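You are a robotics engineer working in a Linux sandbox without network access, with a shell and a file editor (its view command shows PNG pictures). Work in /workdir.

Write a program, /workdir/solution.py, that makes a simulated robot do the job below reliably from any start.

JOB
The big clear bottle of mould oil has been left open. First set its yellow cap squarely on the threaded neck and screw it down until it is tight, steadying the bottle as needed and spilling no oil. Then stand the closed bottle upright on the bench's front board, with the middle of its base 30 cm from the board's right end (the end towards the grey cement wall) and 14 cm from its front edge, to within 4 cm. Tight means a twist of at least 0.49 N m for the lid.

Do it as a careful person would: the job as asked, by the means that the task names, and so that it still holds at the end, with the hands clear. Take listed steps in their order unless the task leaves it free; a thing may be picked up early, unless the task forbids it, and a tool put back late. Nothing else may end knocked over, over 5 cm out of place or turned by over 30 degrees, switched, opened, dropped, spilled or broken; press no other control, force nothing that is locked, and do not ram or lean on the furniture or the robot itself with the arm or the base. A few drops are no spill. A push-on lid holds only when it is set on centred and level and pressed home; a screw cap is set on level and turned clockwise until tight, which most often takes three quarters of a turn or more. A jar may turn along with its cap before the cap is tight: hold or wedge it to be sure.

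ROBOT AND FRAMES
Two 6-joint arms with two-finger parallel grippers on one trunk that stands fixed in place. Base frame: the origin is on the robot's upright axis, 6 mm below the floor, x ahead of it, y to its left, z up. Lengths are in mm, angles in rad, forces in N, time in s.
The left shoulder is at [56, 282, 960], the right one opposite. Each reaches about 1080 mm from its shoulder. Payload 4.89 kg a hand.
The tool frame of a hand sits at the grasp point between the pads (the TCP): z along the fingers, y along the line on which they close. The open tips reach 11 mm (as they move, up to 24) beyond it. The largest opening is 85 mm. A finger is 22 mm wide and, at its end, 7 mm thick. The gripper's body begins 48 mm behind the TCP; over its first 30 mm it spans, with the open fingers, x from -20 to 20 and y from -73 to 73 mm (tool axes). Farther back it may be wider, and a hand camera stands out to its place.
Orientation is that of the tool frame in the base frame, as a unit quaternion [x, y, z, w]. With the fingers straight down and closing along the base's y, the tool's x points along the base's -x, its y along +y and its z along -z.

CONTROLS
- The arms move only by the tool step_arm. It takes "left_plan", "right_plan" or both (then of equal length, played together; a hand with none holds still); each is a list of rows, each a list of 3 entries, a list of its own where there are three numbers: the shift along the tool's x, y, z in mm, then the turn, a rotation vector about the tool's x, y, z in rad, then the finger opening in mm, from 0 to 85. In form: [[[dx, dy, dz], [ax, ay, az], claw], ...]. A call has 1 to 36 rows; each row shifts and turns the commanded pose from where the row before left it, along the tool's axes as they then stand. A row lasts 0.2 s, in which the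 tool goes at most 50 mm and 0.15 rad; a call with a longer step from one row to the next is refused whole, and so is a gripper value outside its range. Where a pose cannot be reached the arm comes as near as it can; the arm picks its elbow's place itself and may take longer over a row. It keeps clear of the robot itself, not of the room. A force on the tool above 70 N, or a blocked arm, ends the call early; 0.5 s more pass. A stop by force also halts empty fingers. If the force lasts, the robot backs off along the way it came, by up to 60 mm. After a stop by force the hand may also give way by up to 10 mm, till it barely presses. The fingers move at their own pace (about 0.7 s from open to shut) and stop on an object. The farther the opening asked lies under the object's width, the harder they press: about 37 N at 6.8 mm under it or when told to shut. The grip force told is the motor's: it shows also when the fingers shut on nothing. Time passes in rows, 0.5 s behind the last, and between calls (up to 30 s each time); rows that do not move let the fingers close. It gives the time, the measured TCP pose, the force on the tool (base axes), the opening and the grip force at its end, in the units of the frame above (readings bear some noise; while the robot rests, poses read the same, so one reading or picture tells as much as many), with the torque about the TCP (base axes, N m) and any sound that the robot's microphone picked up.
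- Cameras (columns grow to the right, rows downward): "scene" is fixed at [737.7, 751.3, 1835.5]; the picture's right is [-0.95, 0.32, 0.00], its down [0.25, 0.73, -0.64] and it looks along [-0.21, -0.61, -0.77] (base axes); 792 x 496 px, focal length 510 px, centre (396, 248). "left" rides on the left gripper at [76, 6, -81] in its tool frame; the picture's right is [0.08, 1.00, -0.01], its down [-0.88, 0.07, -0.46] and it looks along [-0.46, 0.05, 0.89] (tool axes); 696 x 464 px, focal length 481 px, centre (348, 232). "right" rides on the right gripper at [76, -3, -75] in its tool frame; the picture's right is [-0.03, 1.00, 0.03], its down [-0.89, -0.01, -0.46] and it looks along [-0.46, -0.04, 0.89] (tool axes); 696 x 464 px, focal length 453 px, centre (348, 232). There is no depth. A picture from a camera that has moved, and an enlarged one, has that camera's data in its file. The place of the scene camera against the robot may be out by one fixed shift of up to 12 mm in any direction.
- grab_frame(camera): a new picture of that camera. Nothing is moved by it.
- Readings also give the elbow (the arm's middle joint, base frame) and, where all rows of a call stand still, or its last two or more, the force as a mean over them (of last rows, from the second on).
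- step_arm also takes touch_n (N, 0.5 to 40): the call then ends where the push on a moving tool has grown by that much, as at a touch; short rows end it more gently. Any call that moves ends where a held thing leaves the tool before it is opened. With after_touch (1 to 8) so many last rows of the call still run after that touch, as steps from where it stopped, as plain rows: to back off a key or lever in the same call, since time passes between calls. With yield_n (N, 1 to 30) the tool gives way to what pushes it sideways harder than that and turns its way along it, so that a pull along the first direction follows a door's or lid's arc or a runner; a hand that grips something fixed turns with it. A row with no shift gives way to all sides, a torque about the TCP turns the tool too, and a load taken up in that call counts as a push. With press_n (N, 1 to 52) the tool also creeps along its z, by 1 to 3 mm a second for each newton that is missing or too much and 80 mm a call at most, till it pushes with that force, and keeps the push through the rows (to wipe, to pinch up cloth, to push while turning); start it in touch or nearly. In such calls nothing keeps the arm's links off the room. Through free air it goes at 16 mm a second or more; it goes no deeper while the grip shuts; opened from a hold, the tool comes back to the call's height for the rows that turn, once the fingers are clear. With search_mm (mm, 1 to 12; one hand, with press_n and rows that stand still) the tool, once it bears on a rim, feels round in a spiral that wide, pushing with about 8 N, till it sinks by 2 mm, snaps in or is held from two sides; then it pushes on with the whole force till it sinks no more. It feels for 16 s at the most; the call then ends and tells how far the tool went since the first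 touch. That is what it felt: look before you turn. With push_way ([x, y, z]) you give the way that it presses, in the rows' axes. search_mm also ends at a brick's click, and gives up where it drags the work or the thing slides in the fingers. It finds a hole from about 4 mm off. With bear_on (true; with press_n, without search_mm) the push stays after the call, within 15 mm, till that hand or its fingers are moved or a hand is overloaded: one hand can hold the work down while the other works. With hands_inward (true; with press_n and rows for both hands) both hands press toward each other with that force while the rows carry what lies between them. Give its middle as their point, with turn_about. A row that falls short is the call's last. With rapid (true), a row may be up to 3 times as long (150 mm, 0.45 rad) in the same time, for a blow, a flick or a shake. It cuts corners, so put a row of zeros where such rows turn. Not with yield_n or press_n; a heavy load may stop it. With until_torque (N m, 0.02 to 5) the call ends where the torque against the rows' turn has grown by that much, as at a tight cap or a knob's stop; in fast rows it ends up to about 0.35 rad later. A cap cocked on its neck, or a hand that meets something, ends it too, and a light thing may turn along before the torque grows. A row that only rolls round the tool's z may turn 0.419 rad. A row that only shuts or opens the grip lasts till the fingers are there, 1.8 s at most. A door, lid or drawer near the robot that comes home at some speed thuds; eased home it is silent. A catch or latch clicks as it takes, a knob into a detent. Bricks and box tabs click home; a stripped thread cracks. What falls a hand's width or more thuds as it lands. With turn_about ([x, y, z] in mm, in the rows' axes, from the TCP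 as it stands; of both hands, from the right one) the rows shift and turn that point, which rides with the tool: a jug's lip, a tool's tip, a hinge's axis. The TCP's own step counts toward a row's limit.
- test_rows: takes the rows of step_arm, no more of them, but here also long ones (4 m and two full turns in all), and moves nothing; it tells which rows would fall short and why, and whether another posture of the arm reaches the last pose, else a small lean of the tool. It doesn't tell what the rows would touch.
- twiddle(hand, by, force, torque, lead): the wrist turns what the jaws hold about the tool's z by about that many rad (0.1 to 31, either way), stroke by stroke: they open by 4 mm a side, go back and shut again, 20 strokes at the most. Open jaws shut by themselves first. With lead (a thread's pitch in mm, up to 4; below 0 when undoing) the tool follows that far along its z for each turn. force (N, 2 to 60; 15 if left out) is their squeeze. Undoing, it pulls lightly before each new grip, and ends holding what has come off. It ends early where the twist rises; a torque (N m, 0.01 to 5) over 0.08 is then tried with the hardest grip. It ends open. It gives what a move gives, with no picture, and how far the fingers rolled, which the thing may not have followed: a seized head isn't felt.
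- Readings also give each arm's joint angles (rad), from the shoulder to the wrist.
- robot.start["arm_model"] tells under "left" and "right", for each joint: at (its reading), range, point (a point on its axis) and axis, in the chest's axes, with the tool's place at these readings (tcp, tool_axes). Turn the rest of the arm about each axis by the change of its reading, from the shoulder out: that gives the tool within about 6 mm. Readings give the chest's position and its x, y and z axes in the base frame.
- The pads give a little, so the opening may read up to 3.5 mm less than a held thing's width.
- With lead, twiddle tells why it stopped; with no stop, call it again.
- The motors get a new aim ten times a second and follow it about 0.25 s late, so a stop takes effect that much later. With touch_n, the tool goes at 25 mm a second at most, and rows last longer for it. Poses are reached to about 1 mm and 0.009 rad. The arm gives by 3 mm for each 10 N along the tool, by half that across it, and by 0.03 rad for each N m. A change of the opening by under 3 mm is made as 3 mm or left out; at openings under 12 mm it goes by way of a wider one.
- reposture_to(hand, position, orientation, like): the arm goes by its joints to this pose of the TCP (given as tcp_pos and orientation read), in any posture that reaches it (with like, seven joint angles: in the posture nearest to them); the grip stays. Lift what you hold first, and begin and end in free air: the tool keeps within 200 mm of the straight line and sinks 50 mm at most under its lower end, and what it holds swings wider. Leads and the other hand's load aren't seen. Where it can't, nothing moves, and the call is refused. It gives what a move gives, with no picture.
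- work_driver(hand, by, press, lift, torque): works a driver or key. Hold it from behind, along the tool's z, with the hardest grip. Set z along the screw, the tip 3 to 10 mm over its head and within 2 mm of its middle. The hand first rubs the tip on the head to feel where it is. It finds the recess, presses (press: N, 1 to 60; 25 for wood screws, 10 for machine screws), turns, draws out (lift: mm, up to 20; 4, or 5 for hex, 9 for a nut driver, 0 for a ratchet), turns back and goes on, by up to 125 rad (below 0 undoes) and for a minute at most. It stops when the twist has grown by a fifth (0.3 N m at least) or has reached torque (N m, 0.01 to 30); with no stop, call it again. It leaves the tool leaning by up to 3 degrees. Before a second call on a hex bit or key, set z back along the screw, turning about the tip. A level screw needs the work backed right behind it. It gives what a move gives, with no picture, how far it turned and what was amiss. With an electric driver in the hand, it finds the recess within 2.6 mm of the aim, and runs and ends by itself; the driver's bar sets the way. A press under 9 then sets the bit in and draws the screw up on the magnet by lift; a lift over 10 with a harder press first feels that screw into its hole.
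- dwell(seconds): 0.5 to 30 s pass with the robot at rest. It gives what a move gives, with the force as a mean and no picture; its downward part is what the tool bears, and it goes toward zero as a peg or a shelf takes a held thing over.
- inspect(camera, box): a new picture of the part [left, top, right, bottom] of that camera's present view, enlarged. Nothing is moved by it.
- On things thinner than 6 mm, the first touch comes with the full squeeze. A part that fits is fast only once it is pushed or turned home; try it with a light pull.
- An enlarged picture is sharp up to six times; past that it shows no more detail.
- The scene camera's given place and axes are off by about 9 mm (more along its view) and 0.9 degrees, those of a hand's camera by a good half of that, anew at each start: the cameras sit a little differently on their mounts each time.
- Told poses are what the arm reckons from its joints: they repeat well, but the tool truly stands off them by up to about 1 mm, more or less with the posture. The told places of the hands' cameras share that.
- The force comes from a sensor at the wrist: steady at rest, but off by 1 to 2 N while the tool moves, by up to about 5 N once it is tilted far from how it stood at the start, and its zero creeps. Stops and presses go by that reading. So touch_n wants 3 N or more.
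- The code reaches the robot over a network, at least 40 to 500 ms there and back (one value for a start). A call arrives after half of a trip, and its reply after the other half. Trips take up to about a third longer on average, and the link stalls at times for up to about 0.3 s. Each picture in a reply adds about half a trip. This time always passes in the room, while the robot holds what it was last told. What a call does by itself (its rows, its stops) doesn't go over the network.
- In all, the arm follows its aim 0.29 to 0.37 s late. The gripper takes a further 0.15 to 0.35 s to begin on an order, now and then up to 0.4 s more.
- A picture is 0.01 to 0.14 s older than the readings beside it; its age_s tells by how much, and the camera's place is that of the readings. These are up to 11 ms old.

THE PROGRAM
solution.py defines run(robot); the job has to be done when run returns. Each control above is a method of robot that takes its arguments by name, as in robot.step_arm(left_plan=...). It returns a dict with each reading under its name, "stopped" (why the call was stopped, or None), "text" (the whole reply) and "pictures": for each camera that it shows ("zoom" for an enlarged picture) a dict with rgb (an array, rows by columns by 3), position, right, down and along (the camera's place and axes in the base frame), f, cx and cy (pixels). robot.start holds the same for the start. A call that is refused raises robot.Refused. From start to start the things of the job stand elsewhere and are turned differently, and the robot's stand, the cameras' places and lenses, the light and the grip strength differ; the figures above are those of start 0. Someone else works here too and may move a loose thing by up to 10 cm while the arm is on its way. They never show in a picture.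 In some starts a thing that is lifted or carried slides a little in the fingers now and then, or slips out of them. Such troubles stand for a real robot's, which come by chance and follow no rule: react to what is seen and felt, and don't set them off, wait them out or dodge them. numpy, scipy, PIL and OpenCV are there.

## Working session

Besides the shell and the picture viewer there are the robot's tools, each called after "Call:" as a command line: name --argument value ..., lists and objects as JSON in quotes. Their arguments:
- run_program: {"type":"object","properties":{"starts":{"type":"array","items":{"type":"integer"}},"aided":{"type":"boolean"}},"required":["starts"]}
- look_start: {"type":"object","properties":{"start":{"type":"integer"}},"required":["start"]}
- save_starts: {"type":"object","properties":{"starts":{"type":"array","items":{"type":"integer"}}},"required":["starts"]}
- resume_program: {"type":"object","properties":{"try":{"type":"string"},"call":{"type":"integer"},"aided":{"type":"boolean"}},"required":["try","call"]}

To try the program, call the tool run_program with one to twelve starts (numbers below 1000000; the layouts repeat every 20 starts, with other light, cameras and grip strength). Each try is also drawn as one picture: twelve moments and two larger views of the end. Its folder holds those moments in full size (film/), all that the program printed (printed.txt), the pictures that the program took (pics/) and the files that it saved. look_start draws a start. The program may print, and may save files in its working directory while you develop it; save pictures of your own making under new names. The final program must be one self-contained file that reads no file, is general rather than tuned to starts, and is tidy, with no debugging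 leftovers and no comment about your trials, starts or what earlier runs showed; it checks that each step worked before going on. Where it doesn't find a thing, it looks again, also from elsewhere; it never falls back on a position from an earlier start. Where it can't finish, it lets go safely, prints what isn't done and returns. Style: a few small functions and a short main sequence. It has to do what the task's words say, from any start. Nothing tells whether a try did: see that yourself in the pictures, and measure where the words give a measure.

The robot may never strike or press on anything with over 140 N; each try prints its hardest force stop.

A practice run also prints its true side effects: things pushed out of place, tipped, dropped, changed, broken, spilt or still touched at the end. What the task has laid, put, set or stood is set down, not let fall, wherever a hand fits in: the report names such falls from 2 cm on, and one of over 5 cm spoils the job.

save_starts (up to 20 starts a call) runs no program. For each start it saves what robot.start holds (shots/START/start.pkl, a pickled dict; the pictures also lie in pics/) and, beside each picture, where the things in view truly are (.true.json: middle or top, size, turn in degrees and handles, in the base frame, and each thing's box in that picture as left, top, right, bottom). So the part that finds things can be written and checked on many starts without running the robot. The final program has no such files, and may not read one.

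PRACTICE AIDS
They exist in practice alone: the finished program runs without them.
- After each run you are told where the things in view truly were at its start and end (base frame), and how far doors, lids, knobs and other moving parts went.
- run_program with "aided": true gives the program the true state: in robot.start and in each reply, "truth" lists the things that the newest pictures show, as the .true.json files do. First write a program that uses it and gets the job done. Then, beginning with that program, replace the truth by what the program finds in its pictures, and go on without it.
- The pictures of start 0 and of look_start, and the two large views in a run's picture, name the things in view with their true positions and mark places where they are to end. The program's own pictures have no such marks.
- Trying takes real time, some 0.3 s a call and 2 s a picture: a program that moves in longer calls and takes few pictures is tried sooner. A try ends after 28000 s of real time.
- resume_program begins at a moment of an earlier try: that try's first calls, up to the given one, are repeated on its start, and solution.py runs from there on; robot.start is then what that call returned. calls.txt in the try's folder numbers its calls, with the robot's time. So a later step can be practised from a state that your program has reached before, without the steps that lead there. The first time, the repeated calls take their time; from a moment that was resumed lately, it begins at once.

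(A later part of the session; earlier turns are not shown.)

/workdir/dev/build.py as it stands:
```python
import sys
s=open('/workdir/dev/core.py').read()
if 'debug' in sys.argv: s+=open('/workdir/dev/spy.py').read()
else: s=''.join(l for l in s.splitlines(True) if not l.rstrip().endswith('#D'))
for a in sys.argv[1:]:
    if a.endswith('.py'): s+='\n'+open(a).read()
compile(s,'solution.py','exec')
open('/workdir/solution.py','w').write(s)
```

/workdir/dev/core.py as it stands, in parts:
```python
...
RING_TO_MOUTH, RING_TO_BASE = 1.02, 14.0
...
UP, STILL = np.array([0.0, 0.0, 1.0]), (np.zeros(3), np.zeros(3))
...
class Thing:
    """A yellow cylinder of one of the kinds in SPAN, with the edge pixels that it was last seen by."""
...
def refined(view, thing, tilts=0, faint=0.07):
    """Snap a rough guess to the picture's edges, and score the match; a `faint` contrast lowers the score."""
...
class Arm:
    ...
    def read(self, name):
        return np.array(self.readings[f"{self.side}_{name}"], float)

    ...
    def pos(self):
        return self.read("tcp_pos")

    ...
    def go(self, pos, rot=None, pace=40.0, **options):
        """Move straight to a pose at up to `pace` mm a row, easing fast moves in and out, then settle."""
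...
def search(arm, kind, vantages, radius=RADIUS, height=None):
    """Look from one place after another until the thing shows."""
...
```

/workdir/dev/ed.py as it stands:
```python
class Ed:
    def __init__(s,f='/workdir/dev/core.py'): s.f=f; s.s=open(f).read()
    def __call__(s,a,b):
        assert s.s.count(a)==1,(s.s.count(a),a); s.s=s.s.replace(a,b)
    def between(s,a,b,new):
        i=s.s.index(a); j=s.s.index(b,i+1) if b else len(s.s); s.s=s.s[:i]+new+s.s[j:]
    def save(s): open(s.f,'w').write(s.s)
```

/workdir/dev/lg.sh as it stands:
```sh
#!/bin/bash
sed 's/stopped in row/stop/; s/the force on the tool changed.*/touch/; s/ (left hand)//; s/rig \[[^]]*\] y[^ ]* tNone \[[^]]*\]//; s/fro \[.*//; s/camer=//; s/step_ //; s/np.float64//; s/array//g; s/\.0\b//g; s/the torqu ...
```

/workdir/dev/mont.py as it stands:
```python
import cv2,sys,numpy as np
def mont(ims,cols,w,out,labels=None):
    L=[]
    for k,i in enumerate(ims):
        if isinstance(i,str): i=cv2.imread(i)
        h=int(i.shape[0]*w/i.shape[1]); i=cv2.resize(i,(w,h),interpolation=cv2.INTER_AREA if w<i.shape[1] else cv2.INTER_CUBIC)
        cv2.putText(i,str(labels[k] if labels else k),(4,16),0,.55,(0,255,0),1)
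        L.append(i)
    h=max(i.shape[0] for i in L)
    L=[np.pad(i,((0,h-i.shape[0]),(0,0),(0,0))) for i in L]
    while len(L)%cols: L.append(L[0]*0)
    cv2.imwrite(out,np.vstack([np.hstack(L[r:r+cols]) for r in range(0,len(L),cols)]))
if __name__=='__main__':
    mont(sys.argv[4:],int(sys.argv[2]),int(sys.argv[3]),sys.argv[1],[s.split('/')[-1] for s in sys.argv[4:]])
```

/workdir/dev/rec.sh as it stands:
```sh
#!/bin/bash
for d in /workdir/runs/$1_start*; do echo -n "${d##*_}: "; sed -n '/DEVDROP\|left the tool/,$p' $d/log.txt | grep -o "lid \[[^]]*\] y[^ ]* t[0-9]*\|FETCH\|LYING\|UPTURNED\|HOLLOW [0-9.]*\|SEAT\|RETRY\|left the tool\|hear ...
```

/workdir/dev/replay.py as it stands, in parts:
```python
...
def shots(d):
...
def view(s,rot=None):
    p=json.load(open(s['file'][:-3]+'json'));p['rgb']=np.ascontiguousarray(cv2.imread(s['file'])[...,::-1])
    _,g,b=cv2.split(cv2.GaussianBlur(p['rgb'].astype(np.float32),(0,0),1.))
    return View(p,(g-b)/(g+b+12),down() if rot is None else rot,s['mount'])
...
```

View /workdir/dev/a.png

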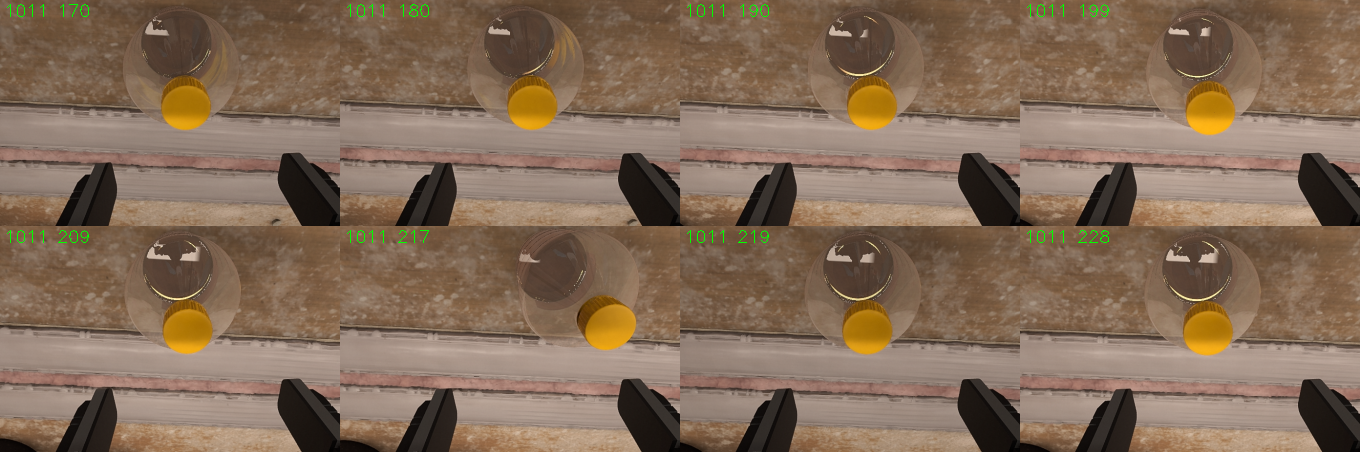

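Call:
run_program --starts '[1011,1004,1002]' --aided true

```text
start 1011: the program ran to its end; ended at 485 s after 188 calls; force stops 0; side effects: none; picture: runs/023_start1011/film.png
truly, at the start (base frame, mm): oil bottle middle [724.0, 431.0, 957.0], turned 63.0 degrees; right of the front board top [625.0, -539.0, 805.0], turned -97.0 degrees
truly, at the end (base frame, mm): oil bottle middle [632.0, -508.0, 957.0], turned 132.0 degrees; right of the front board top [625.0, -539.0, 805.0], turned -97.0 degrees; lid middle [632.0, -508.0, 1101.0], turned 151.0 degrees
The cap is tight and the bottle stands at its place.

start 1004: the program ran to its end; ended at 491 s after 177 calls; force stops 0; side effects: none; picture: runs/023_start1004/film.png
truly, at the start (base frame, mm): oil bottle middle [676.0, 410.0, 921.0], turned 138.0 degrees; right of the front board top [603.0, -424.0, 772.0], turned -93.0 degrees
truly, at the end (base frame, mm): oil bottle middle [608.0, -386.0, 921.0], turned 111.0 degrees; right of the front board top [603.0, -424.0, 772.0], turned -93.0 degrees; lid middle [608.0, -386.0, 1063.0], turned 145.0 degrees
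The cap is tight and the bottle stands at its place.

start 1002: the program ran to its end; ended at 440 s after 158 calls; force stops 0; side effects: none; picture: runs/023_start1002/film.png
truly, at the start (base frame, mm): oil bottle middle [598.0, 549.0, 939.0], turned -64.0 degrees; right of the front board top [680.0, -407.0, 793.0], turned -89.0 degrees
truly, at the end (base frame, mm): oil bottle middle [678.0, -372.0, 939.0], turned 67.0 degrees; right of the front board top [680.0, -407.0, 793.0], turned -89.0 degrees; lid middle [678.0, -372.0, 1079.0], turned -136.0 degrees
The cap is tight and the bottle stands at its place.
```

```bash
cd /workdir && python3 dev/sm.py 023; bash dev/lg.sh 023_start1011 135 | grep -v "cands\|# load" | tail -75
```

```text
1002: seat -3.2,-12.9 lip [-1.  -0.1 12.6] tw 0.82 load 3.3 low [] goalerr 5 maxtilt 0 lid ('678,-372,1079.0', '0') | The cap is tight and t
1004: seat -2.6,0.4,-1.4,0.6,0.7,-11.5 lip [-1.1  0.1 18.5] tw 0.88 load 3.6 low [] goalerr 2 maxtilt 0 lid ('608,-386,1063.0', '0') | The cap is tight and t
1011: seat -10.1 lip [-0.2  0.  24.1] tw 0.86 load 2.8 low [] RETRYx1 left the toolx1 heardx1 goalerr 4 maxtilt 0 lid ('632,-508,1101.0', '0') | The cap is tight and t
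117 grab_ left oil [677,0,957] y137 t0 [805,1108]  lid [677,0,1101] y173 t0 [1091,1112] 
118 grab_ left oil [677,0,957] y137 t0 [805,1108]  lid [677,0,1101] y173 t0 [1091,1112] 
119 l t302.6 n10 [677.3,-0,1194.9] z[0. 0.] q-0.19 F[-0.8,0.9,-0.1] T0 w85.3/0.1  
120 l t307.3 n20 [677.5,1.8,1111.5] z[0. 0.] q-0.19 F[0.3,0.9,-0.8] T0.01 w85.3/0.1 touch=5 
121 l t309.6 n3 [677.7,1.4,1111.6] z[0. 0.] q-0.19 F[0.1,0.4,-0.9] T0.01 w39.1/28.7  
122 r t314.6 n21 [587.7,-89.8,1200.4] z[0.66 0.67] q-0.28 F[-0.3,-0.4,-3.4] T-0.11 w85.3/0.1  
123 r t316.7 n7 [587.1,-90.2,1115.8] z[0.66 0.67] q-0.28 F[-0.2,-0.4,-2.8] T-0.09 w85.3/0  
124 r t323.5 n30 [673.5,-3.6,1071.7] z[0.66 0.67] q-0.20 F[-0.7,-0.3,-3.2] T-0.16 w85.3/0 touch=8 
125 r t325.4 n3 [672.9,-3.6,1076.2] z[0.66 0.67] q-0.20 F[-1.5,0.3,5.9] T-0.1 w67.3/26.9  
126 l t327.5 n6 [677.8,1,1111.4] z[0. 0.] q-0.23 F[1.2,0.6,-0.1] T0.24 w39.1/28.3  
127 l t329.4 n6 [678.1,1.2,1111.4] z[ 0. -0.] q-0.28 F[0.2,1.1,-0.2] T0.36 w39.1/28.3  
128 l t331.4 n6 [678.2,1.1,1111.3] z[0. 0.] q-0.33 F[0.1,0.8,-0.3] T0.38 w39.4/28.8  
129 l t334 n6 [678,1.1,1111.2] z[0.01 0.  ] q-0.38 F[-0.7,0.5,-0.8] T0.44 w39.4/28.9  
130 l t335.9 n6 [678.2,1.1,1111.4] z[0.01 0.  ] q-0.42 F[0.1,0.6,0.3] T0.61 w39.4/28.7  
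131 l t337.9 n6 [678.5,1,1111.4] z[0.01 0.  ] q-0.47 F[0.2,1.2,-0.4] T0.66 w39.4/29  
132 l t340.5 n6 [678,0.6,1111.4] z[ 0.01 -0.  ] q-0.52 F[-1.1,-1.2,0.3] T0.65 w39.4/29  
133 l t342.5 n6 [677.9,0.7,1111.4] z[ 0.01 -0.  ] q-0.56 F[-1.9,0.5,0.3] T0.76 w39.4/28.6  
134 l t344.4 n6 [678.4,0.8,1111.5] z[ 0.01 -0.01] q-0.61 F[-0.8,0,0] T0.86 w39.4/28.6  
   # TWIST 0.86
135 r t347.9 n3 [673.8,-3.1,1080] z[0.69 0.65] q-0.18 F[0,0.1,-3.4] T-0.14 w85.3/0.1  
136 r t350.2 n8 [590.5,-92.4,1110.4] z[0.63 0.68] q-0.31 F[-0.2,0.2,-3.2] T-0.17 w85.3/0.1  
137 l t351.6 n36 [678,1.9,1112] z[0.01 0.  ] q-0.64 F[-1.1,1.4,0.2] T0.01 w39.4/28.8 touch=4 stop 4: touch
138 l t353.7 n3 [678,1.2,1112.5] z[-0. -0.] q-0.64 F[0,1.1,-0.5] T0.01 w85.3/0.1  
139 l t355.9 n7 [678,1.5,1198.7] z[-0. -0.] q-0.62 F[0.2,0.8,-1.4] T0 w85.3/0.1  
140 l t361 n22 [427.6,428.9,1281.5] z[-0.    0.01] q-0.39 F[-0.7,1.3,-1.1] T0.01 w85.3/0.1  
141 l t362.6 n4 [430.1,430,1280.1] z[ 0.01 -0.  ] q-0.40 F[-0.9,1,0] T0.01 w85.3/0  
142 r t364.7 n7 [590.5,-92.2,1194.6] z[0.66 0.67] q-0.29 F[-0.2,0,-3.6] T-0.13 w85.3/0.1  
143 r t369.2 n19 [677.1,1.3,1194.8] z[-0. -0.] q0.42 F[-0.1,-0.2,0] T-0.01 w85.3/0  
144 grab_ right oil [675,1,957] y130 t0 [805,1108]  lid [675,1,1101] y149 t0 [1091,1111] 
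145 r t371.1 n4 [677,1.2,1199.2] z[-0. -0.] q0.42 F[-0.3,-0.3,0.1] T-0.04 w85.3/0  
146 r t373 n6 [626.2,4.1,1255.4] z[0. 0.] q0.46 F[-0.1,-0.1,-0.1] T-0.02 w85.3/0  
147 grab_ right oil [675,1,957] y130 t0 [805,1108]  lid [675,1,1101] y149 t0 [1091,1111]
148 r t378.1 n20 [677.9,4.2,1199.5] z[-0.  0.] q-1.08 F[0,0.2,0.6] T0 w85.3/0.2  
149 r t379.9 n5 [677.5,3.9,1166.4] z[0. 0.] q-1.07 F[-0.2,-0.2,0.2] T-0.02 w85.3/0.1  
150 grab_ right oil [675,1,957] y130 t0 [805,1108]  lid [675,1,1101] y149 t0 [1091,1111] 
151 r t388.2 n36 [677.9,3.9,1166.8] z[-0. -0.] q1.92 F[-0.2,-0.4,0.6] T0.01 w85.3/0  
152 grab_ right oil [675,1,957] y130 t0 [805,1108]  lid [675,1,1101] y149 t0 [1091,1111] 
153 r t390 n4 [677.5,3.8,1181.3] z[-0.  0.] q1.92 F[-0.1,0.2,-0.1] T-0.01 w85.3/0  
154 r t394.8 n20 [677.6,3.8,1181.3] z[-0.  0.] q0.42 F[-0.1,0,0.2] T-0.01 w85.3/0  
155 grab_ right oil [675,1,957] y130 t0 [805,1108]  lid [675,1,1101] y149 t0 [1091,1111] 
   # calib [-0.5 -2.8  0.6 -0.7  2.3  0.6] [ 675.     1.2 1084.9   20.1] [0.45 0.31 0.37 0.49]
156 r t396.6 n4 [677.3,3.9,1199.6] z[-0.  0.] q0.42 F[-0.4,0.2,0.1] T-0.04 w85.3/0  
157 r t402.4 n25 [492.3,-540.8,1252.6] z[0.01 0.  ] q-0.59 F[0.3,0.2,0.5] T-0.02 w85.3/0  
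158 grab_ right oil [675,1,957] y130 t0 [805,1108] 
   # corner [ 629.45 -506.64  803.12] 0.99873555
159 r t409.1 n25 [675.2,0.1,1197.4] z[-0. -0.] q0.42 F[-0.5,-0.3,0.4] T-0.02 w85.3/0.1  
160 grab_ right oil [675,1,957] y130 t0 [805,1108]  lid [675,1,1101] y149 t0 [1091,1111]
161 r t414.3 n21 [675.5,2,1113.1] z[-0. -0.] q0.42 F[-0.5,-0.3,0.7] T0 w85.3/0.1 touch=5 
162 r t416.6 n3 [675.4,1.9,1113.2] z[ 0. -0.] q0.42 F[-0.5,-0.9,1.1] T-0.01 w39.4/28.6  
163 r t418.8 n7 [676.1,2,1129.3] z[-0.01 -0.  ] q0.42 F[-0.5,-0.3,-3.2] T-0.04 w39.4/29 touch=6 
164 r t421.9 n12 [671.7,-39.9,1128.8] z[0. 0.] q0.37 F[0.1,0.1,-3.5] T-0.01 w39.4/28.2 touch=6 
165 r t425.2 n12 [667.7,-82.8,1130.5] z[0. 0.] q0.31 F[-0.2,0.5,-1.8] T-0.01 w40.1/29.4 touch=6 stop 12 (right hand): touch
166 r t426.5 n36 [667.6,-82.8,1130.4] z[-0. -0.] q0.32 F[-0.4,0,-1.9] T-0.02 w40.1/28.5 touch=4 stop 4 (right hand): touch
167 r t428.4 n3 [667.6,-82.7,1130.5] z[-0. -0.] q0.32 F[0,0,0.3] T-0.01 w85.3/0.1  
168 r t430.4 n6 [667.4,-82.4,1194.1] z[ 0. -0.] q0.32 F[0.1,-0.1,-0.1] T-0.04 w85.3/0.1  
169 grab_ right oil [668,-79,957] y131 t0 [805,1108]  lid [668,-79,1101] y150 t0 [1091,1111]
170 r t435.4 n20 [667.5,-79.5,1113] z[ 0. -0.] q0.32 F[-0.3,-0.5,0.7] T-0.02 w85.3/0.1 touch=5 
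171 r t437.6 n3 [667.5,-79.4,1113] z[0. 0.] q0.32 F[-0.8,0.6,0.5] T-0.01 w39.4/29.2  
172 r t439.7 n7 [667.6,-79.6,1128.9] z[ 0. -0.] q0.32 F[-0.5,-0.1,-3.3] T-0.03 w39.4/29.1 touch=6 
173 r t442.9 n12 [664.5,-121.2,1128.8] z[-0.01  0.  ] q0.26 F[-0.3,-0.1,-3] T-0.02 w39.4/29.1 touch=6 
174 r t446 n12 [659.3,-165.5,1128.8] z[0. 0.] q0.20 F[-0.3,0.4,-3] T-0.03 w39.4/29 touch=6 
175 r t449.1 n12 [656.6,-208.3,1129] z[-0. -0.] q0.13 F[-0.4,0.2,-2.5] T-0.02 w39.4/28.9 touch=6 
176 r t452.3 n12 [651.8,-250.3,1128.6] z[-0.    0.01] q0.06 F[0,0.2,-2.8] T-0.04 w39.4/29 touch=6 
177 r t455.4 n12 [648.3,-292.5,1129.5] z[ 0.01 -0.  ] q-0.01 F[-0.2,0,-2.9] T-0.02 w39.4/29.4 touch=6 
178 r t458.6 n12 [644.3,-335.3,1128.9] z[-0.  0.] q-0.07 F[0.3,0,-2.9] T-0.03 w39.4/28.6 touch=6 
179 r t461.7 n12 [641.5,-379.1,1128.7] z[-0.  0.] q-0.16 F[-0.1,-0.2,-3.1] T-0.01 w39.4/29.2 touch=6 
180 r t464.9 n12 [636.3,-420.8,1128.6] z[-0.  0.] q-0.23 F[0,0,-2.9] T-0.01 w39.4/29.1 touch=6 
181 r t468 n12 [633.8,-464.6,1128.8] z[-0.  0.] q-0.31 F[0.1,-0.1,-3.1] T-0.02 w39.4/28.6 touch=6 
182 r t471.1 n12 [629.4,-507,1128.8] z[0.01 0.  ] q-0.39 F[0.1,-0.2,-3] T-0.03 w39.4/28.9 touch=6 
183 r t475.7 n36 [629.7,-506.8,1112.9] z[0.01 0.  ] q-0.38 F[-0.1,-0.4,-1.8] T-0.02 w39.4/28.9 touch=4 stop 20 (right hand): touch
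184 r t477.6 n3 [628.9,-506.7,1113.2] z[0.01 0.  ] q-0.39 F[-0.3,-0.2,0.2] T-0.02 w85.3/0.1  
185 r t479.8 n7 [629.5,-506.9,1194.5] z[-0.01 -0.  ] q-0.38 F[-0.4,0,0] T-0.03 w85.3/0  
186 grab_ right oil [632,-508,957] y132 t0 [805,1108]  lid [632,-508,1101] y151 t0 [1091,1111]
187 r t481.6 n4 [629.3,-506.8,1199.8] z[ 0.01 -0.  ] q-0.38 F[-0.1,-0.4,0.2] T-0.02 w85.3/0  
188 r t484.8 n12 [430.3,-430.3,1280.7] z[-0.01 -0.  ] q-0.40 F[-0.1,-0.1,0.5] T-0.03 w85.3/0.2  
```

```bash
cd /workdir && bash dev/lg.sh 023_start1004 150 | sed -n '/# lean/,/press=8/p' | grep -v "n4 \|n5 \|n6 \|n7 " | head -75; bash dev/lg.sh 023_start1004 150 | grep "calib";  bash dev/lg.sh 023_start1002 150 | grep -B9 SEAT | head -24
```

```text
   # lean [-1.5 -0.5] 0.92 0.92 [  1.3   0.2 -13.6]
   # cands [('cap', ([ 678.4,  409.4, 1147.5]), '', (0.92))]
47 l t122.2 n15 [674.5,409.5,1105] z[ 0. -0.] q-0.20 F[0.3,0.3,0.1] T-0.01 w38.8/39.2 touch=3 
   # hover [-0.3  0.  12.8]
48 l t124.7 n8 [674.8,409.6,1094.8] z[ 0. -0.] q-0.20 F[-0.4,-0.1,-0.1] T0.01 w38.8/39 touch=3 
   # hover [0.  0.1 2.6]
49 l t127.3 n24 [674.7,409.4,1089.6] z[0.01 0.01] q-0.20 F[0.9,0.6,0.5] T0 w38.8/38.5 touch=3 stop 9: touch
   # SEAT [0 0] lip [-1.3  0.3 23.4] at [ 0.1  0.2 -2.6]
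50 l t130.1 n9 [674.7,409.5,1099.6] z[ 0. -0.] q-0.20 F[0.2,0.2,-0.3] T-0.01 w38.8/38.3  
52 grab_ left oil [676,410,921] y138 t0 [772,1070]  lid [675,409,1148] y-103 t1 [1138,1159]
   # cands [('ring', ([ 676.6,  409.7, 1047.9]), '', (0.97))]
   # lean [-1.6 -0.7] 0.96 0.93 [  1.4  -0.  -10.5]
   # cands [('cap', ([ 676.2,  409.5, 1147.6]), '', (0.93))]
53 l t137.4 n15 [675,409.4,1102.5] z[ 0. -0.] q-0.20 F[0.7,0.1,-0.2] T-0.01 w38.8/38.8 touch=3 
   # hover [ 0.  -0.3 13.3]
54 l t140.2 n9 [675.2,410.7,1092.2] z[ 0. -0.] q-0.20 F[0.1,0.2,0.7] T-0.01 w38.8/38.5 touch=3 
   # hover [0.2 1.  3. ]
55 l t142.1 n25 [674.9,410.4,1089.6] z[ 0. -0.] q-0.20 F[0.9,0.1,1] T0 w38.8/38.6 touch=3 stop 6: touch
   # SEAT [0 0] lip [-1.4  0.  20.4] at [-0.1  0.7  0.4]
56 l t144.8 n9 [675,410.5,1099.8] z[-0.01  0.  ] q-0.20 F[0.5,0.8,-0.2] T-0.03 w38.8/39  
58 grab_ left oil [676,410,921] y138 t0 [772,1070]  lid [675,410,1149] y-103 t1 [1138,1159]
   # cands [('ring', ([ 676.8,  409.7, 1047.8]), '', (0.97))]
   # lean [-1.5 -0.4] 0.94 0.94 [  1.5   0.2 -10.7]
   # cands [('cap', ([ 676.3,  410.1, 1147.9]), '', (0.94))]
59 l t152.2 n15 [675.9,410.2,1100.9] z[0.   0.01] q-0.20 F[-0.5,0,0.4] T0.01 w38.8/39.2 touch=3 
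   # hover [ 0.2  0.9 11.6]
60 l t154.7 n8 [676.7,409.1,1092.6] z[ 0. -0.] q-0.20 F[0.6,0,0.9] T-0.01 w38.8/39 touch=3 
   # hover [ 0.9 -0.4  3.3]
61 l t157 n25 [676.5,409,1087.9] z[ 0. -0.] q-0.20 F[0.4,-0.1,1.3] T-0.01 w38.8/38.7 touch=3 stop 8: touch
   # SEAT [0.8 0. ] lip [-1.5  0.2 20.5] at [ 0.7 -0.5 -1.4]
62 l t159.7 n9 [676.8,409.3,1098] z[ 0. -0.] q-0.20 F[0.2,-0.3,0.3] T-0.01 w38.8/39.1  
64 grab_ left oil [676,410,921] y138 t0 [772,1070]  lid [677,409,1151] y-102 t1 [1140,1161]
   # cands [('ring', ([ 676.3,  409.8, 1048. ]), '', (0.97))]
   # lean [-1.7 -0.5] 0.93 0.91 [ 1.1  0.2 -8.5]
   # cands [('cap', ([ 677.2,  409.5, 1150. ]), '', (0.91))]
65 l t167.1 n15 [674.9,410.9,1099.8] z[ 0. -0.] q-0.21 F[0,0.5,-0.1] T-0.01 w38.8/39 touch=3 
   # hover [-0.1  0.5 12.7]
66 l t169.6 n8 [674.8,410.6,1090.6] z[ 0. -0.] q-0.21 F[0.5,-0.3,-0.1] T-0.01 w38.8/38.7 touch=3 
   # hover [-0.2  0.2  3.5]
67 l t171.6 n25 [675,410.6,1087.7] z[ 0. -0.] q-0.21 F[0.7,0.1,1.2] T-0.01 w38.8/39 touch=3 stop 6: touch
   # SEAT [0.  0.8] lip [-1.1  0.2 18.3] at [-0.   0.2  0.6]
68 l t174.3 n9 [675.3,410.4,1097.8] z[-0.    0.01] q-0.20 F[0.3,0.6,-0.3] T-0.03 w38.8/38.9  
70 grab_ left oil [676,410,921] y138 t0 [772,1070]  lid [676,410,1150] y-102 t1 [1140,1161]
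   # cands [('ring', ([ 676.6,  409.6, 1047.5]), '', (0.97))]
   # lean [-1.5 -1.1] 0.92 0.92 [ 1.3  0.2 -8.4]
   # cands [('cap', ([ 676.4,  410.2, 1149.5]), '', (0.92))]
71 l t181.7 n15 [674.3,408.5,1099.9] z[ 0.   -0.01] q-0.20 F[0.3,-0.2,-0.1] T0 w38.8/38.9 touch=3 
   # hover [ 0.2 -1.1 12.8]
72 l t184.2 n8 [673.9,409.8,1089.6] z[0.01 0.  ] q-0.20 F[0.1,0.8,0] T-0.01 w38.8/38.8 touch=3 
   # hover [-0.1  0.4  2.5]
73 l t185.8 n24 [674.2,409.7,1087.8] z[0.01 0.  ] q-0.20 F[0.4,0.4,0.9] T0 w38.8/38.9 touch=3 stop 4: touch
   # SEAT [-0.8  0. ] lip [-1.3  0.1 18.3] at [0.2 0.3 0.7]
74 l t188.6 n9 [674,409.8,1097.9] z[-0.01 -0.  ] q-0.20 F[0.1,0.1,-0.7] T-0.01 w38.8/39.1  
76 grab_ left oil [676,410,921] y138 t0 [772,1070]  lid [675,410,1151] y-102 t1 [1140,1161]
   # cands [('ring', ([ 676.5,  409.6, 1047.6]), '', (0.97))]
   # lean [-1.5 -1.1] 0.92 0.92 [ 1.1  0.2 -8.7]
   # cands [('cap', ([ 675.3,  409.9, 1149.9]), '', (0.92))]
77 l t195.9 n15 [675,408.3,1099.4] z[ 0.   -0.01] q-0.20 F[0.5,-0.2,-0.1] T0 w38.8/38.7 touch=3 
   # hover [-0.1 -0.5 12.1]
78 l t198.4 n8 [675.3,408.9,1090.4] z[0.01 0.  ] q-0.20 F[0.4,-0.1,0.8] T-0.01 w38.8/38.9 touch=3 
   # hover [0.3 0.2 3.1]
79 l t202.7 n25 [675.7,408.9,1075.8] z[-0.  0.] q-0.20 F[1.1,0.6,1.3] T0 w38.8/39.1 touch=3 stop 17: touch
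   # SEAT [-0.  -0.8] lip [-1.1  0.1 18.5] at [  0.6   0.2 -11.5]
80 l t207.8 n21 [676.9,409.3,1074.4] z[0. 0.] q-2.90 F[-0.6,0.3,7] T0.01 w38.8/38.6 press=8 until=0.3 
   # calib [-3.8 -4.5 -0.  -0.6  0.7 -1. ] [ 676.3  409.8 1051.5   19.8] [0.16 0.22 0.22 0.27]
   # calib [-4.  -4.1 -0.   1.9  2.1 -3.3] [624.  116.8 783.6  20. ] [0.25 0.24 0.22 0.27 0.27 0.3  0.18 0.35]
   # calib [-3.5 -4.1  1.1  3.2  2.4 -5.1] [624.  116.8 781.5  20.1] [0.26 0.26 0.22 0.27 0.26 0.29 0.21 0.35 0.42]
   # calib [-1.9  5.2 -3.   2.9  3.4  1.1] [ 610.3   -0.5 1048.4   19.4] [0.28 0.26 0.22 0.33]
46 grab_ left oil [598,549,939] y-64 t0 [793,1085]  lid [598,549,1167] y-78 t0 [1157,1177]
   # cands [('ring', ([ 597.4,  548.5, 1063.7]), '', (0.96))]
   # lean [-0.1  0.2] 0.82 0.83 [ 0.9  0.1 -8.6]
   # cands [('cap', ([ 597.9,  548.4, 1166. ]), '', (0.83))]
47 l t117.1 n16 [595.3,548.8,1114.4] z[0. 0.] q-0.48 F[-0.5,0,0] T0.01 w38.1/37.6 touch=3 
   # hover [-1.   0.4 12. ]
48 l t119.6 n8 [596.3,547.9,1106.3] z[0. 0.] q-0.48 F[0,0.2,0.2] T0.04 w38.1/37.4 touch=3 
   # hover [ 0.  -0.5  3.9]
49 l t122.2 n25 [596.4,547.9,1099.2] z[0. 0.] q-0.48 F[-0.3,0.4,-0.2] T0.02 w38.1/37.3 touch=3 stop 10: touch
   # SEAT [0 0] lip [-0.9  0.1 18.2] at [ 0.1 -0.5 -3.2]
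--
53 grab_ left oil [598,549,939] y-64 t0 [793,1085]  lid [598,549,1172] y-78 t0 [1162,1182]
   # cands [('ring', ([ 597.4,  548.5, 1063.9]), '', (0.96))]
   # lean [-0.5 -0.1] 0.82 0.81 [ 1.  -0.1 -3. ]
   # cands [('cap', ([ 598. ,  548.3, 1171.2]), '', (0.81))]
54 l t133.8 n17 [595.9,548.6,1108.5] z[0. 0.] q-0.48 F[-0.3,-0.2,-0.1] T0.04 w37.7/37.6 touch=3 
   # hover [-0.4  0.  11.7]
55 l t136.2 n8 [595.9,548.4,1099.4] z[0. 0.] q-0.48 F[-0.4,0.2,-0.2] T0.03 w37.7/36.5 touch=3 
   # hover [-0.4 -0.2  2.6]
56 l t140.5 n24 [596.2,548.6,1083.9] z[0. 0.] q-0.48 F[-0.1,-0.1,0.6] T0.03 w37.7/37 touch=3 stop 18: touch
   # SEAT [0 0] lip [-1.  -0.1 12.6] at [ -0.1   0.  -12.9]
```

```bash
cd /workdir/dev && cat > t12.py <<'E'
import glob,re,numpy as np
np.set_printoptions(precision=2,suppress=True,linewidth=200)
R=[];N=[]
f=lambda s:np.array(re.split(r'[, ]+',s.strip()),float)
for d in sorted(glob.glob('/workdir/runs/0[12]*_start*')):
    if int(d.split('/')[-1][:3])<14 or d.endswith(('019_start0','019_start5')): continue
    try:L=open(d+'/log.txt').read().split('\n')
    except: continue
    n=0
    for l in L:
        if 'grab_' in l:
            m=re.search(r'oil \[(.*?)\].*lid \[(.*?)\]',l); tr=(f(m[1]),f(m[2])) if m else None
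        if "('ring'" in l: ring=f(re.search(r'array\(\[(.*?)\]',l)[1])
        if "('cap'" in l: cap=f(re.search(r'array\(\[(.*?)\]',l)[1])
        if '# lean' in l: lean=f(re.search(r'\[(.*?)\]',l)[1])
        if 'SEAT' in l and tr:
            n+=1;lip,at=[f(x) for x in re.search(r'lip \[(.*?)\] at \[(.*?)\]',l).groups()]
            R.append([n,*lip,*at,*(cap-tr[1]),*(ring-tr[0])[:2],*lean])
    if n:N.append(n)
R=np.array(R);ok=R[:,6]<-5
print('attempts',np.bincount(N));print(np.sort(R[:,6]))
print('cols n lipxyz atxyz cap-true(xyz) ring-true(xy) lean')
print('ok  ',R[ok].mean(0),R[ok].std(0),ok.sum());B=R[~ok&(R[:,6]<2)];print('fail',B.mean(0),B.std(0),len(B))
print(np.corrcoef(R[:,[1,7,9,12]].T))
E
python3 t12.py
```

```text
Traceback (most recent call last):
  File "/workdir/dev/t12.py", line 15, in <module>
    if '# lean' in l: lean=f(re.search(r'\[(.*?)\]',l)[1])
                             ~~~~~~~~~~~~~~~~~~~~~~~~~^^^
TypeError: 'NoneType' object is not subscriptable
```

```bash
cd /workdir/dev && sed -i "s/\[:3\])<14/[:3])<15/" t12.py && python3 t12.py
```

```text
attempts [ 0 31 12  3  0  0  1]
[-16.5 -14.1 -12.9 -12.8 -12.6 -12.6 -12.5 -12.5 -12.2 -12.1 -12.  -12.  -11.9 -11.7 -11.7 -11.7 -11.6 -11.6 -11.5 -11.5 -11.5 -11.5 -11.5 -11.4 -11.3 -11.3 -11.3 -11.3 -11.3 -11.1 -11.  -11.  -10.9
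 -10.8 -10.8 -10.8 -10.5 -10.5 -10.5 -10.4 -10.3 -10.2 -10.1 -10.   -9.9  -9.7  -9.6  -3.2  -2.6  -1.4  -0.9  -0.7  -0.1   0.1   0.1   0.2   0.2   0.2   0.4   0.5   0.5   0.5   0.6   0.6   0.6   0.7
   0.8   1.   15.   17.5]
cols n lipxyz atxyz cap-true(xyz) ring-true(xy) lean
ok   [  1.49  -0.48   0.07  23.03   0.05  -0.05 -11.46   0.41   0.13  -1.34  -0.1    0.05  -0.96  -0.49] [0.9  0.54 0.23 3.77 0.43 0.5  1.18 0.51 0.55 0.68 0.39 0.47 2.76 0.82] 47
fail [ 1.62 -0.93  0.16 22.84 -0.14 -0.1  -0.09  0.56  0.21 -1.56  0.01  0.05 -0.69 -0.64] [1.09 0.43 0.26 2.33 0.32 0.42 1.08 0.47 0.64 0.71 0.45 0.53 1.49 1.19] 21
[[ 1.   -0.82  0.78 -0.22]
 [-0.82  1.   -0.78  0.1 ]
 [ 0.78 -0.78  1.   -0.15]
 [-0.22  0.1  -0.15  1.  ]]
```

```bash
cd /workdir/dev && cat > t13.py <<'E'
from replay import *
f=lambda s:np.array(re.split(r'[, ]+',s.strip()),float)
R=[]
for d in sorted(glob.glob('/workdir/runs/01[567]_*')+glob.glob('/workdir/runs/02[13]_*')):
    S=shots(d)
    for k,s in enumerate(S):
        if any('# lean' in n for n in s['notes']): break
    else: continue
    if not 50<S[k-1]['w']<58: continue
    T=open(d+'/log.txt').read().split('# lean')[0];c=f(re.findall(r'calib \[.*?\] \[(.*?)\]',T)[-1])
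    p=dict(S[k-1],mount=s['mount']);t=refined(view(p),Thing('cap',c[:3],c[3]))
    N=' '.join(s['notes'])
    if 'SEAT' not in N: continue
    lip,at=[f(x) for x in re.search(r'lip \[(.*?)\] at \[(.*?)\]',N).groups()]
    R.append([t.pos[0]-c[0],-lip[0]-(c[0]-p['tcp'][0]),-lip[0],at[0],at[2]<-5])
R=np.array(R);print(len(R),R.mean(0),R.std(0));print(np.corrcoef(R.T))
e=R[:,3]-R[:,1];print(np.sort(e[R[:,4]>0]).round(1),np.sort(e[R[:,4]==0]).round(1))
E
python3 t13.py
```

```text
26 [-0.04  0.47  0.47  0.03  0.69] [0.17 0.39 0.57 0.45 0.46]
[[ 1.    0.29  0.32 -0.   -0.41]
 [ 0.29  1.    0.85 -0.02 -0.49]
 [ 0.32  0.85  1.    0.09 -0.36]
 [-0.   -0.02  0.09  1.    0.29]
 [-0.41 -0.49 -0.36  0.29  1.  ]]
[-1.3 -1.2 -1.1 -0.7 -0.5 -0.5 -0.4 -0.2 -0.2 -0.1 -0.1 -0.1  0.   0.2  0.3  0.5  0.7  0.7] [-1.4 -1.2 -1.1 -0.9 -0.8 -0.8 -0.6 -0.5]
```

```bash
cd /workdir && cat > /tmp/e8.py <<'E'
import sys; sys.path.insert(0,'/workdir/dev')
from ed import Ed
e=Ed()
e('''    """The held cap as the view shows it, also when it has slid in the fingers."""
''','''    """The held cap as the view shows it, also when it has slid in the fingers."""
    cap = replace(cap, radius=HELD_OUTLINE * cap.radius)
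''')
e('''RING_TO_MOUTH, RING_TO_BASE = 1.02, 14.0
''','''RING_TO_MOUTH, RING_TO_BASE = 1.02, 14.0
HELD_OUTLINE = 0.992   # apparent radius of the cap between the fingers
''')
e('mouth[2] - 5:','mouth[2] - 6:')
e('''    """Lower what the hand holds until it rests, then open."""
    if arm.holding:
        arm.go(arm.pos - 400 * UP, pace=1, touch_n=4)
''','''    """Lower what the hand holds until it rests, or raise fingers that are shut on nothing; then open."""
    if arm.holding:
        arm.go(arm.pos - 400 * UP, pace=1, touch_n=4)
    elif arm.read("grip_width") < 10:
        arm.go(arm.pos + 20 * UP, pace=4)
''')
e('for _ in range(12):\n        find_again','for _ in range(20):\n        find_again')
e.save()
E
python3 /tmp/e8.py && python3 dev/build.py debug
```

```text
(no output)
```

Call:
run_program --starts '[1011,1004,58,59,72,73,74,75,76,77,78,79]' --aided true

```text
start 1011: the program ran to its end; ended at 428 s after 163 calls; force stops 0; side effects: none; picture: runs/024_start1011/film.png
truly, at the start (base frame, mm): oil bottle middle [724.0, 431.0, 957.0], turned 63.0 degrees; right of the front board top [625.0, -539.0, 805.0], turned -97.0 degrees
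truly, at the end (base frame, mm): oil bottle middle [631.0, -505.0, 957.0], turned 128.0 degrees; right of the front board top [625.0, -539.0, 805.0], turned -97.0 degrees; lid middle [631.0, -505.0, 1101.0], turned 153.0 degrees
The cap is tight and the bottle stands at its place.

start 1004: the program ran to its end; ended at 502 s after 181 calls; force stops 0; side effects: none; picture: runs/024_start1004/film.png
truly, at the start (base frame, mm): oil bottle middle [676.0, 410.0, 921.0], turned 138.0 degrees; right of the front board top [603.0, -424.0, 772.0], turned -93.0 degrees
truly, at the end (base frame, mm): oil bottle middle [609.0, -386.0, 921.0], turned 113.0 degrees; right of the front board top [603.0, -424.0, 772.0], turned -93.0 degrees; lid middle [609.0, -386.0, 1063.0], turned 147.0 degrees
The cap is tight and the bottle stands at its place.

start 58: the program ran to its end; ended at 398 s after 142 calls; force stops 0; side effects: none; picture: runs/024_start58/film.png
truly, at the start (base frame, mm): oil bottle middle [554.0, 471.0, 929.0], turned 39.0 degrees; right of the front board top [679.0, -367.0, 779.0], turned -85.0 degrees
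truly, at the end (base frame, mm): oil bottle middle [676.0, -330.0, 929.0], turned 22.0 degrees; right of the front board top [679.0, -367.0, 779.0], turned -85.0 degrees; lid middle [676.0, -330.0, 1072.0], turned 180.0 degrees
The cap is tight and the bottle stands at its place.

start 59: the program ran to its end; ended at 397 s after 148 calls; force stops 0; side effects: none; picture: runs/024_start59/film.png
truly, at the start (base frame, mm): oil bottle middle [541.0, 522.0, 924.0], turned -65.0 degrees; right of the front board top [697.0, -368.0, 774.0], turned -85.0 degrees
truly, at the end (base frame, mm): oil bottle middle [693.0, -330.0, 924.0], turned -79.0 degrees; right of the front board top [697.0, -368.0, 774.0], turned -85.0 degrees; lid middle [693.0, -330.0, 1067.0], turned -179.0 degrees
The cap is tight and the bottle stands at its place.

start 72: the program ran to its end; ended at 402 s after 143 calls; force stops 0; side effects: none; picture: runs/024_start72/film.png
truly, at the start (base frame, mm): oil bottle middle [623.0, 456.0, 950.0], turned 42.0 degrees; right of the front board top [606.0, -428.0, 805.0], turned -89.0 degrees
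truly, at the end (base frame, mm): oil bottle middle [604.0, -402.0, 950.0], turned 84.0 degrees; right of the front board top [606.0, -428.0, 805.0], turned -89.0 degrees; lid middle [604.0, -402.0, 1089.0], turned 166.0 degrees
The cap is tight and the bottle stands at its place.

start 73: the program ran to its end; ended at 440 s after 154 calls; force stops 0; side effects: none; picture: runs/024_start73/film.png
truly, at the start (base frame, mm): oil bottle middle [530.0, 510.0, 922.0], turned -5.0 degrees; right of the front board top [658.0, -396.0, 777.0], turned -85.0 degrees
truly, at the end (base frame, mm): oil bottle middle [657.0, -355.0, 922.0], turned -5.0 degrees; right of the front board top [658.0, -396.0, 777.0], turned -85.0 degrees; lid middle [657.0, -355.0, 1062.0], turned -172.0 degrees
The cap is tight and the bottle stands at its place.

start 74: the program ran to its end; ended at 428 s after 165 calls; force stops 0; side effects: none; picture: runs/024_start74/film.png
truly, at the start (base frame, mm): oil bottle middle [661.0, 452.0, 967.0], turned 121.0 degrees; right of the front board top [573.0, -462.0, 822.0], turned -94.0 degrees
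truly, at the end (base frame, mm): oil bottle middle [570.0, -432.0, 967.0], turned 110.0 degrees; right of the front board top [573.0, -462.0, 822.0], turned -94.0 degrees; lid middle [570.0, -432.0, 1105.0], turned 153.0 degrees
The cap is tight and the bottle stands at its place.

start 75: the program ran to its end; ended at 374 s after 144 calls; force stops 0; side effects: none; picture: runs/024_start75/film.png
truly, at the start (base frame, mm): oil bottle middle [614.0, 497.0, 926.0], turned -32.0 degrees; right of the front board top [685.0, -417.0, 776.0], turned -84.0 degrees
truly, at the end (base frame, mm): oil bottle middle [686.0, -377.0, 926.0], turned -47.0 degrees; right of the front board top [685.0, -417.0, 776.0], turned -84.0 degrees; lid middle [686.0, -377.0, 1069.0], turned 176.0 degrees
The cap is tight and the bottle stands at its place.

start 76: the program ran to its end; ended at 474 s after 166 calls; force stops 0; side effects: none; picture: runs/024_start76/film.png
truly, at the start (base frame, mm): oil bottle middle [589.0, 622.0, 972.0], turned 168.0 degrees; right of the front board top [650.0, -384.0, 815.0], turned -84.0 degrees
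truly, at the end (base frame, mm): oil bottle middle [646.0, -359.0, 972.0], turned 160.0 degrees; right of the front board top [650.0, -384.0, 815.0], turned -84.0 degrees; lid middle [646.0, -359.0, 1122.0], turned -174.0 degrees
The cap is tight and the bottle stands at its place.

start 77: the program ran to its end; ended at 440 s after 143 calls; force stops 0; side effects: none; picture: runs/024_start77/film.png
truly, at the start (base frame, mm): oil bottle middle [527.0, 489.0, 972.0], turned -9.0 degrees; right of the front board top [707.0, -382.0, 815.0], turned -83.0 degrees
truly, at the end (base frame, mm): oil bottle middle [701.0, -361.0, 972.0], turned -20.0 degrees; right of the front board top [707.0, -382.0, 815.0], turned -83.0 degrees; lid middle [701.0, -361.0, 1121.0], turned -178.0 degrees
The cap is tight and the bottle stands at its place.

start 78: the program ran to its end; ended at 434 s after 147 calls; force stops 0; side effects: none; picture: runs/024_start78/film.png
truly, at the start (base frame, mm): oil bottle middle [554.0, 471.0, 929.0], turned 39.0 degrees; right of the front board top [679.0, -367.0, 779.0], turned -85.0 degrees
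truly, at the end (base frame, mm): oil bottle middle [681.0, -329.0, 929.0], turned 23.0 degrees; right of the front board top [679.0, -367.0, 779.0], turned -85.0 degrees; lid middle [681.0, -329.0, 1072.0], turned -178.0 degrees
The cap is tight and the bottle stands at its place.

start 79: the program ran to its end; ended at 446 s after 150 calls; force stops 0; side effects: none; picture: runs/024_start79/film.png
truly, at the start (base frame, mm): oil bottle middle [541.0, 522.0, 924.0], turned -65.0 degrees; right of the front board top [697.0, -368.0, 774.0], turned -85.0 degrees
truly, at the end (base frame, mm): oil bottle middle [697.0, -330.0, 924.0], turned -79.0 degrees; right of the front board top [697.0, -368.0, 774.0], turned -85.0 degrees; lid middle [697.0, -330.0, 1067.0], turned 178.0 degrees
The cap is tight and the bottle stands at its place.
```

```bash
cd /workdir && python3 dev/sm.py 024; grep -h PROUD runs/024*/log.txt | tr -d '\n#PROUD'; echo; bash dev/rec.sh 024 | cut -c1-250 | grep RETRY
```

```text
58: seat -10.8 lip [ 0.2 -0.2 22.7] tw 0.85 load 3.2 low [] goalerr 3 maxtilt 0 lid ('676,-330,1072.0', '0') | The cap is tight and t
59: seat -11.6 lip [-0.2  0.2 23.9] tw 0.85 load 3.6 low [] goalerr 4 maxtilt 0 lid ('693,-330,1067.0', '0') | The cap is tight and t
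72: seat -10.4 lip [-0.4 -0.  24.6] tw 0.87 load 2.5 low [] goalerr 1 maxtilt 0 lid ('604,-402,1089.0', '0') | The cap is tight and t
73: seat -10.6 lip [-0.2 -0.1 17.8] tw 0.85 load 3.1 low [0.5] goalerr 5 maxtilt 0 lid ('657,-355,1062.0', '0') | The cap is tight and t
74: seat -10.2 lip [ 0.2  0.4 22.9] tw 0.87 load 2.6 low [-9.5, -8.6] left the toolx2 goalerr 6 maxtilt 0 lid ('570,-432,1105.0', '0') | The cap is tight and t
75: seat -10.5 lip [-0.1  0.2 23.3] tw 0.83 load 3.2 low [] goalerr 5 maxtilt 0 lid ('686,-377,1069.0', '0') | The cap is tight and t
76: seat 1.5,-10.9 lip [ 0.   0.1 23.4] tw 0.9 load 2.9 low [-0.1] goalerr 3 maxtilt 0 lid ('646,-359,1122.0', '0') | The cap is tight and t
77: seat -11.4 lip [ 0.4  0.1 23.4] tw 0.86 load 3.2 low [] goalerr 2 maxtilt 0 lid ('701,-361,1121.0', '0') | The cap is tight and t
78: seat -10.7 lip [ 0.2  0.1 23.5] tw 0.81 load 3.4 low [] goalerr 3 maxtilt 0 lid ('681,-329,1072.0', '0') | The cap is tight and t
79: seat -10.2 lip [-0.7 -0.2 23. ] tw 0.86 load 3.7 low [] goalerr 3 maxtilt 0 lid ('697,-330,1067.0', '0') | The cap is tight and t
1004: seat -10.7 lip [-0.3  0.1 19.1] tw 0.88 load 3.5 low [0.6] RETRYx1 left the toolx1 goalerr 2 maxtilt 0 lid ('609,-386,1063.0', '0') | The cap is tight and t
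1011: seat -9.6 lip [ 0.5  0.5 23.1] tw 0.93 load 2.8 low [1.4] goalerr 5 maxtilt 0 lid ('631,-505,1101.0', '0') | The cap is tight and t
     -1.0     0.2     0.9     0.7     -0.2     0.8     0.8     -0.0     0.5     0.5     0.5     0.4
start1004: left the tool RETRY [624,117,782] t0 HOLLOW 1.03 [624,117,782] t0 [678,409,1151] t0 SEAT [676,410,1063] t0 [653,266,1063] t0 [614,2,1063] t0 [613,2,1063] t0 [609,-386,1063] t0 
```

```bash
cd /workdir && python3 dev/build.py && cp solution.py dev/final_v2.py && awk 'length>120' solution.py; grep -n "note(\|Spy\|truth\|open(\|#D" solution.py; python3 -m pyflakes solution.py 2>&1 | head -3; sed -n '1,60p' solution.py
```

```text
python3.13: No module named pyflakes
"""Screw the yellow cap tight on the oil bottle, then stand the bottle at its place on the front board.

The left hand fits the cap and brings the bottle to where both hands reach it. There the right hand
steadies it for the final twist, and then takes it to its place. Units are mm, rad, N and N m.
"""
from contextlib import suppress
from dataclasses import dataclass, field, replace
from itertools import product

import cv2
import numpy as np
from numpy.linalg import norm
from scipy.ndimage import gaussian_filter1d, map_coordinates, uniform_filter1d
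from scipy.optimize import least_squares
from scipy.spatial.transform import Rotation

FROM_END, FROM_FRONT = 300.0, 140.0
TIGHT = 0.8            # twist to reach, with a margin over the 0.49 N m asked for
OPEN, LOOSE, SHUT = 85.0, 54.0, 0.0
TIPS = 20.4            # how far the loosely opened fingers reach beyond the TCP
HOVER, HOLD = 110.0, 27.0    # TCP above the ring, to look at the bottle's top and to grip it
RADIUS = 19.8          # rough radius of the cap and of the yellow ring on the neck
ROOM = 250.0           # distance from the bottle that the upright hand needs down at the board

# Proportions, in radii. The clear bottle is found by its ring, which a closed cap joins in one cylinder.
SPAN = {"ring": (-0.01, 0.01), "cap": (-0.49, 0.49), "closed": (-0.01, 1.2)}
RING_TO_MOUTH, RING_TO_BASE = 1.02, 14.0
HELD_OUTLINE = 0.992   # apparent radius of the cap between the fingers
NAMES = {"ring": "open bottle", "cap": "cap", "closed": "closed bottle"}

# Where the hand goes, from a thing's place, to look for it: right above it first, then for wider views.
OVERLOOKS = np.array([(0, 0, HOVER), (-70, 0, 200), (-110, 100, 220), (-110, -100, 220)])

UP, STILL = np.array([0.0, 0.0, 1.0]), (np.zeros(3), np.zeros(3))
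WAYS = np.array([[np.cos(angle), np.sin(angle)] for angle in np.radians(np.arange(0, 360, 2))])


class Trouble(Exception):
    """A step could not be completed."""


def unit(vectors):
    return vectors / norm(vectors, axis=-1, keepdims=True)


def across(axis):
    return np.linalg.svd([axis])[2][1:]


def at_height(point, z):
    return np.array([point[0], point[1], z], float)


def apart(a, b):
    return norm(a[:2] - b[:2])


def down(yaw=0.0, lean=0.0):
    """Fingers down; at yaw 0 the camera is on the robot's side, and a positive lean raises it."""
    return Rotation.from_euler("yz", [lean, yaw]) * Rotation.from_quat([0, 1, 0, 0])
```

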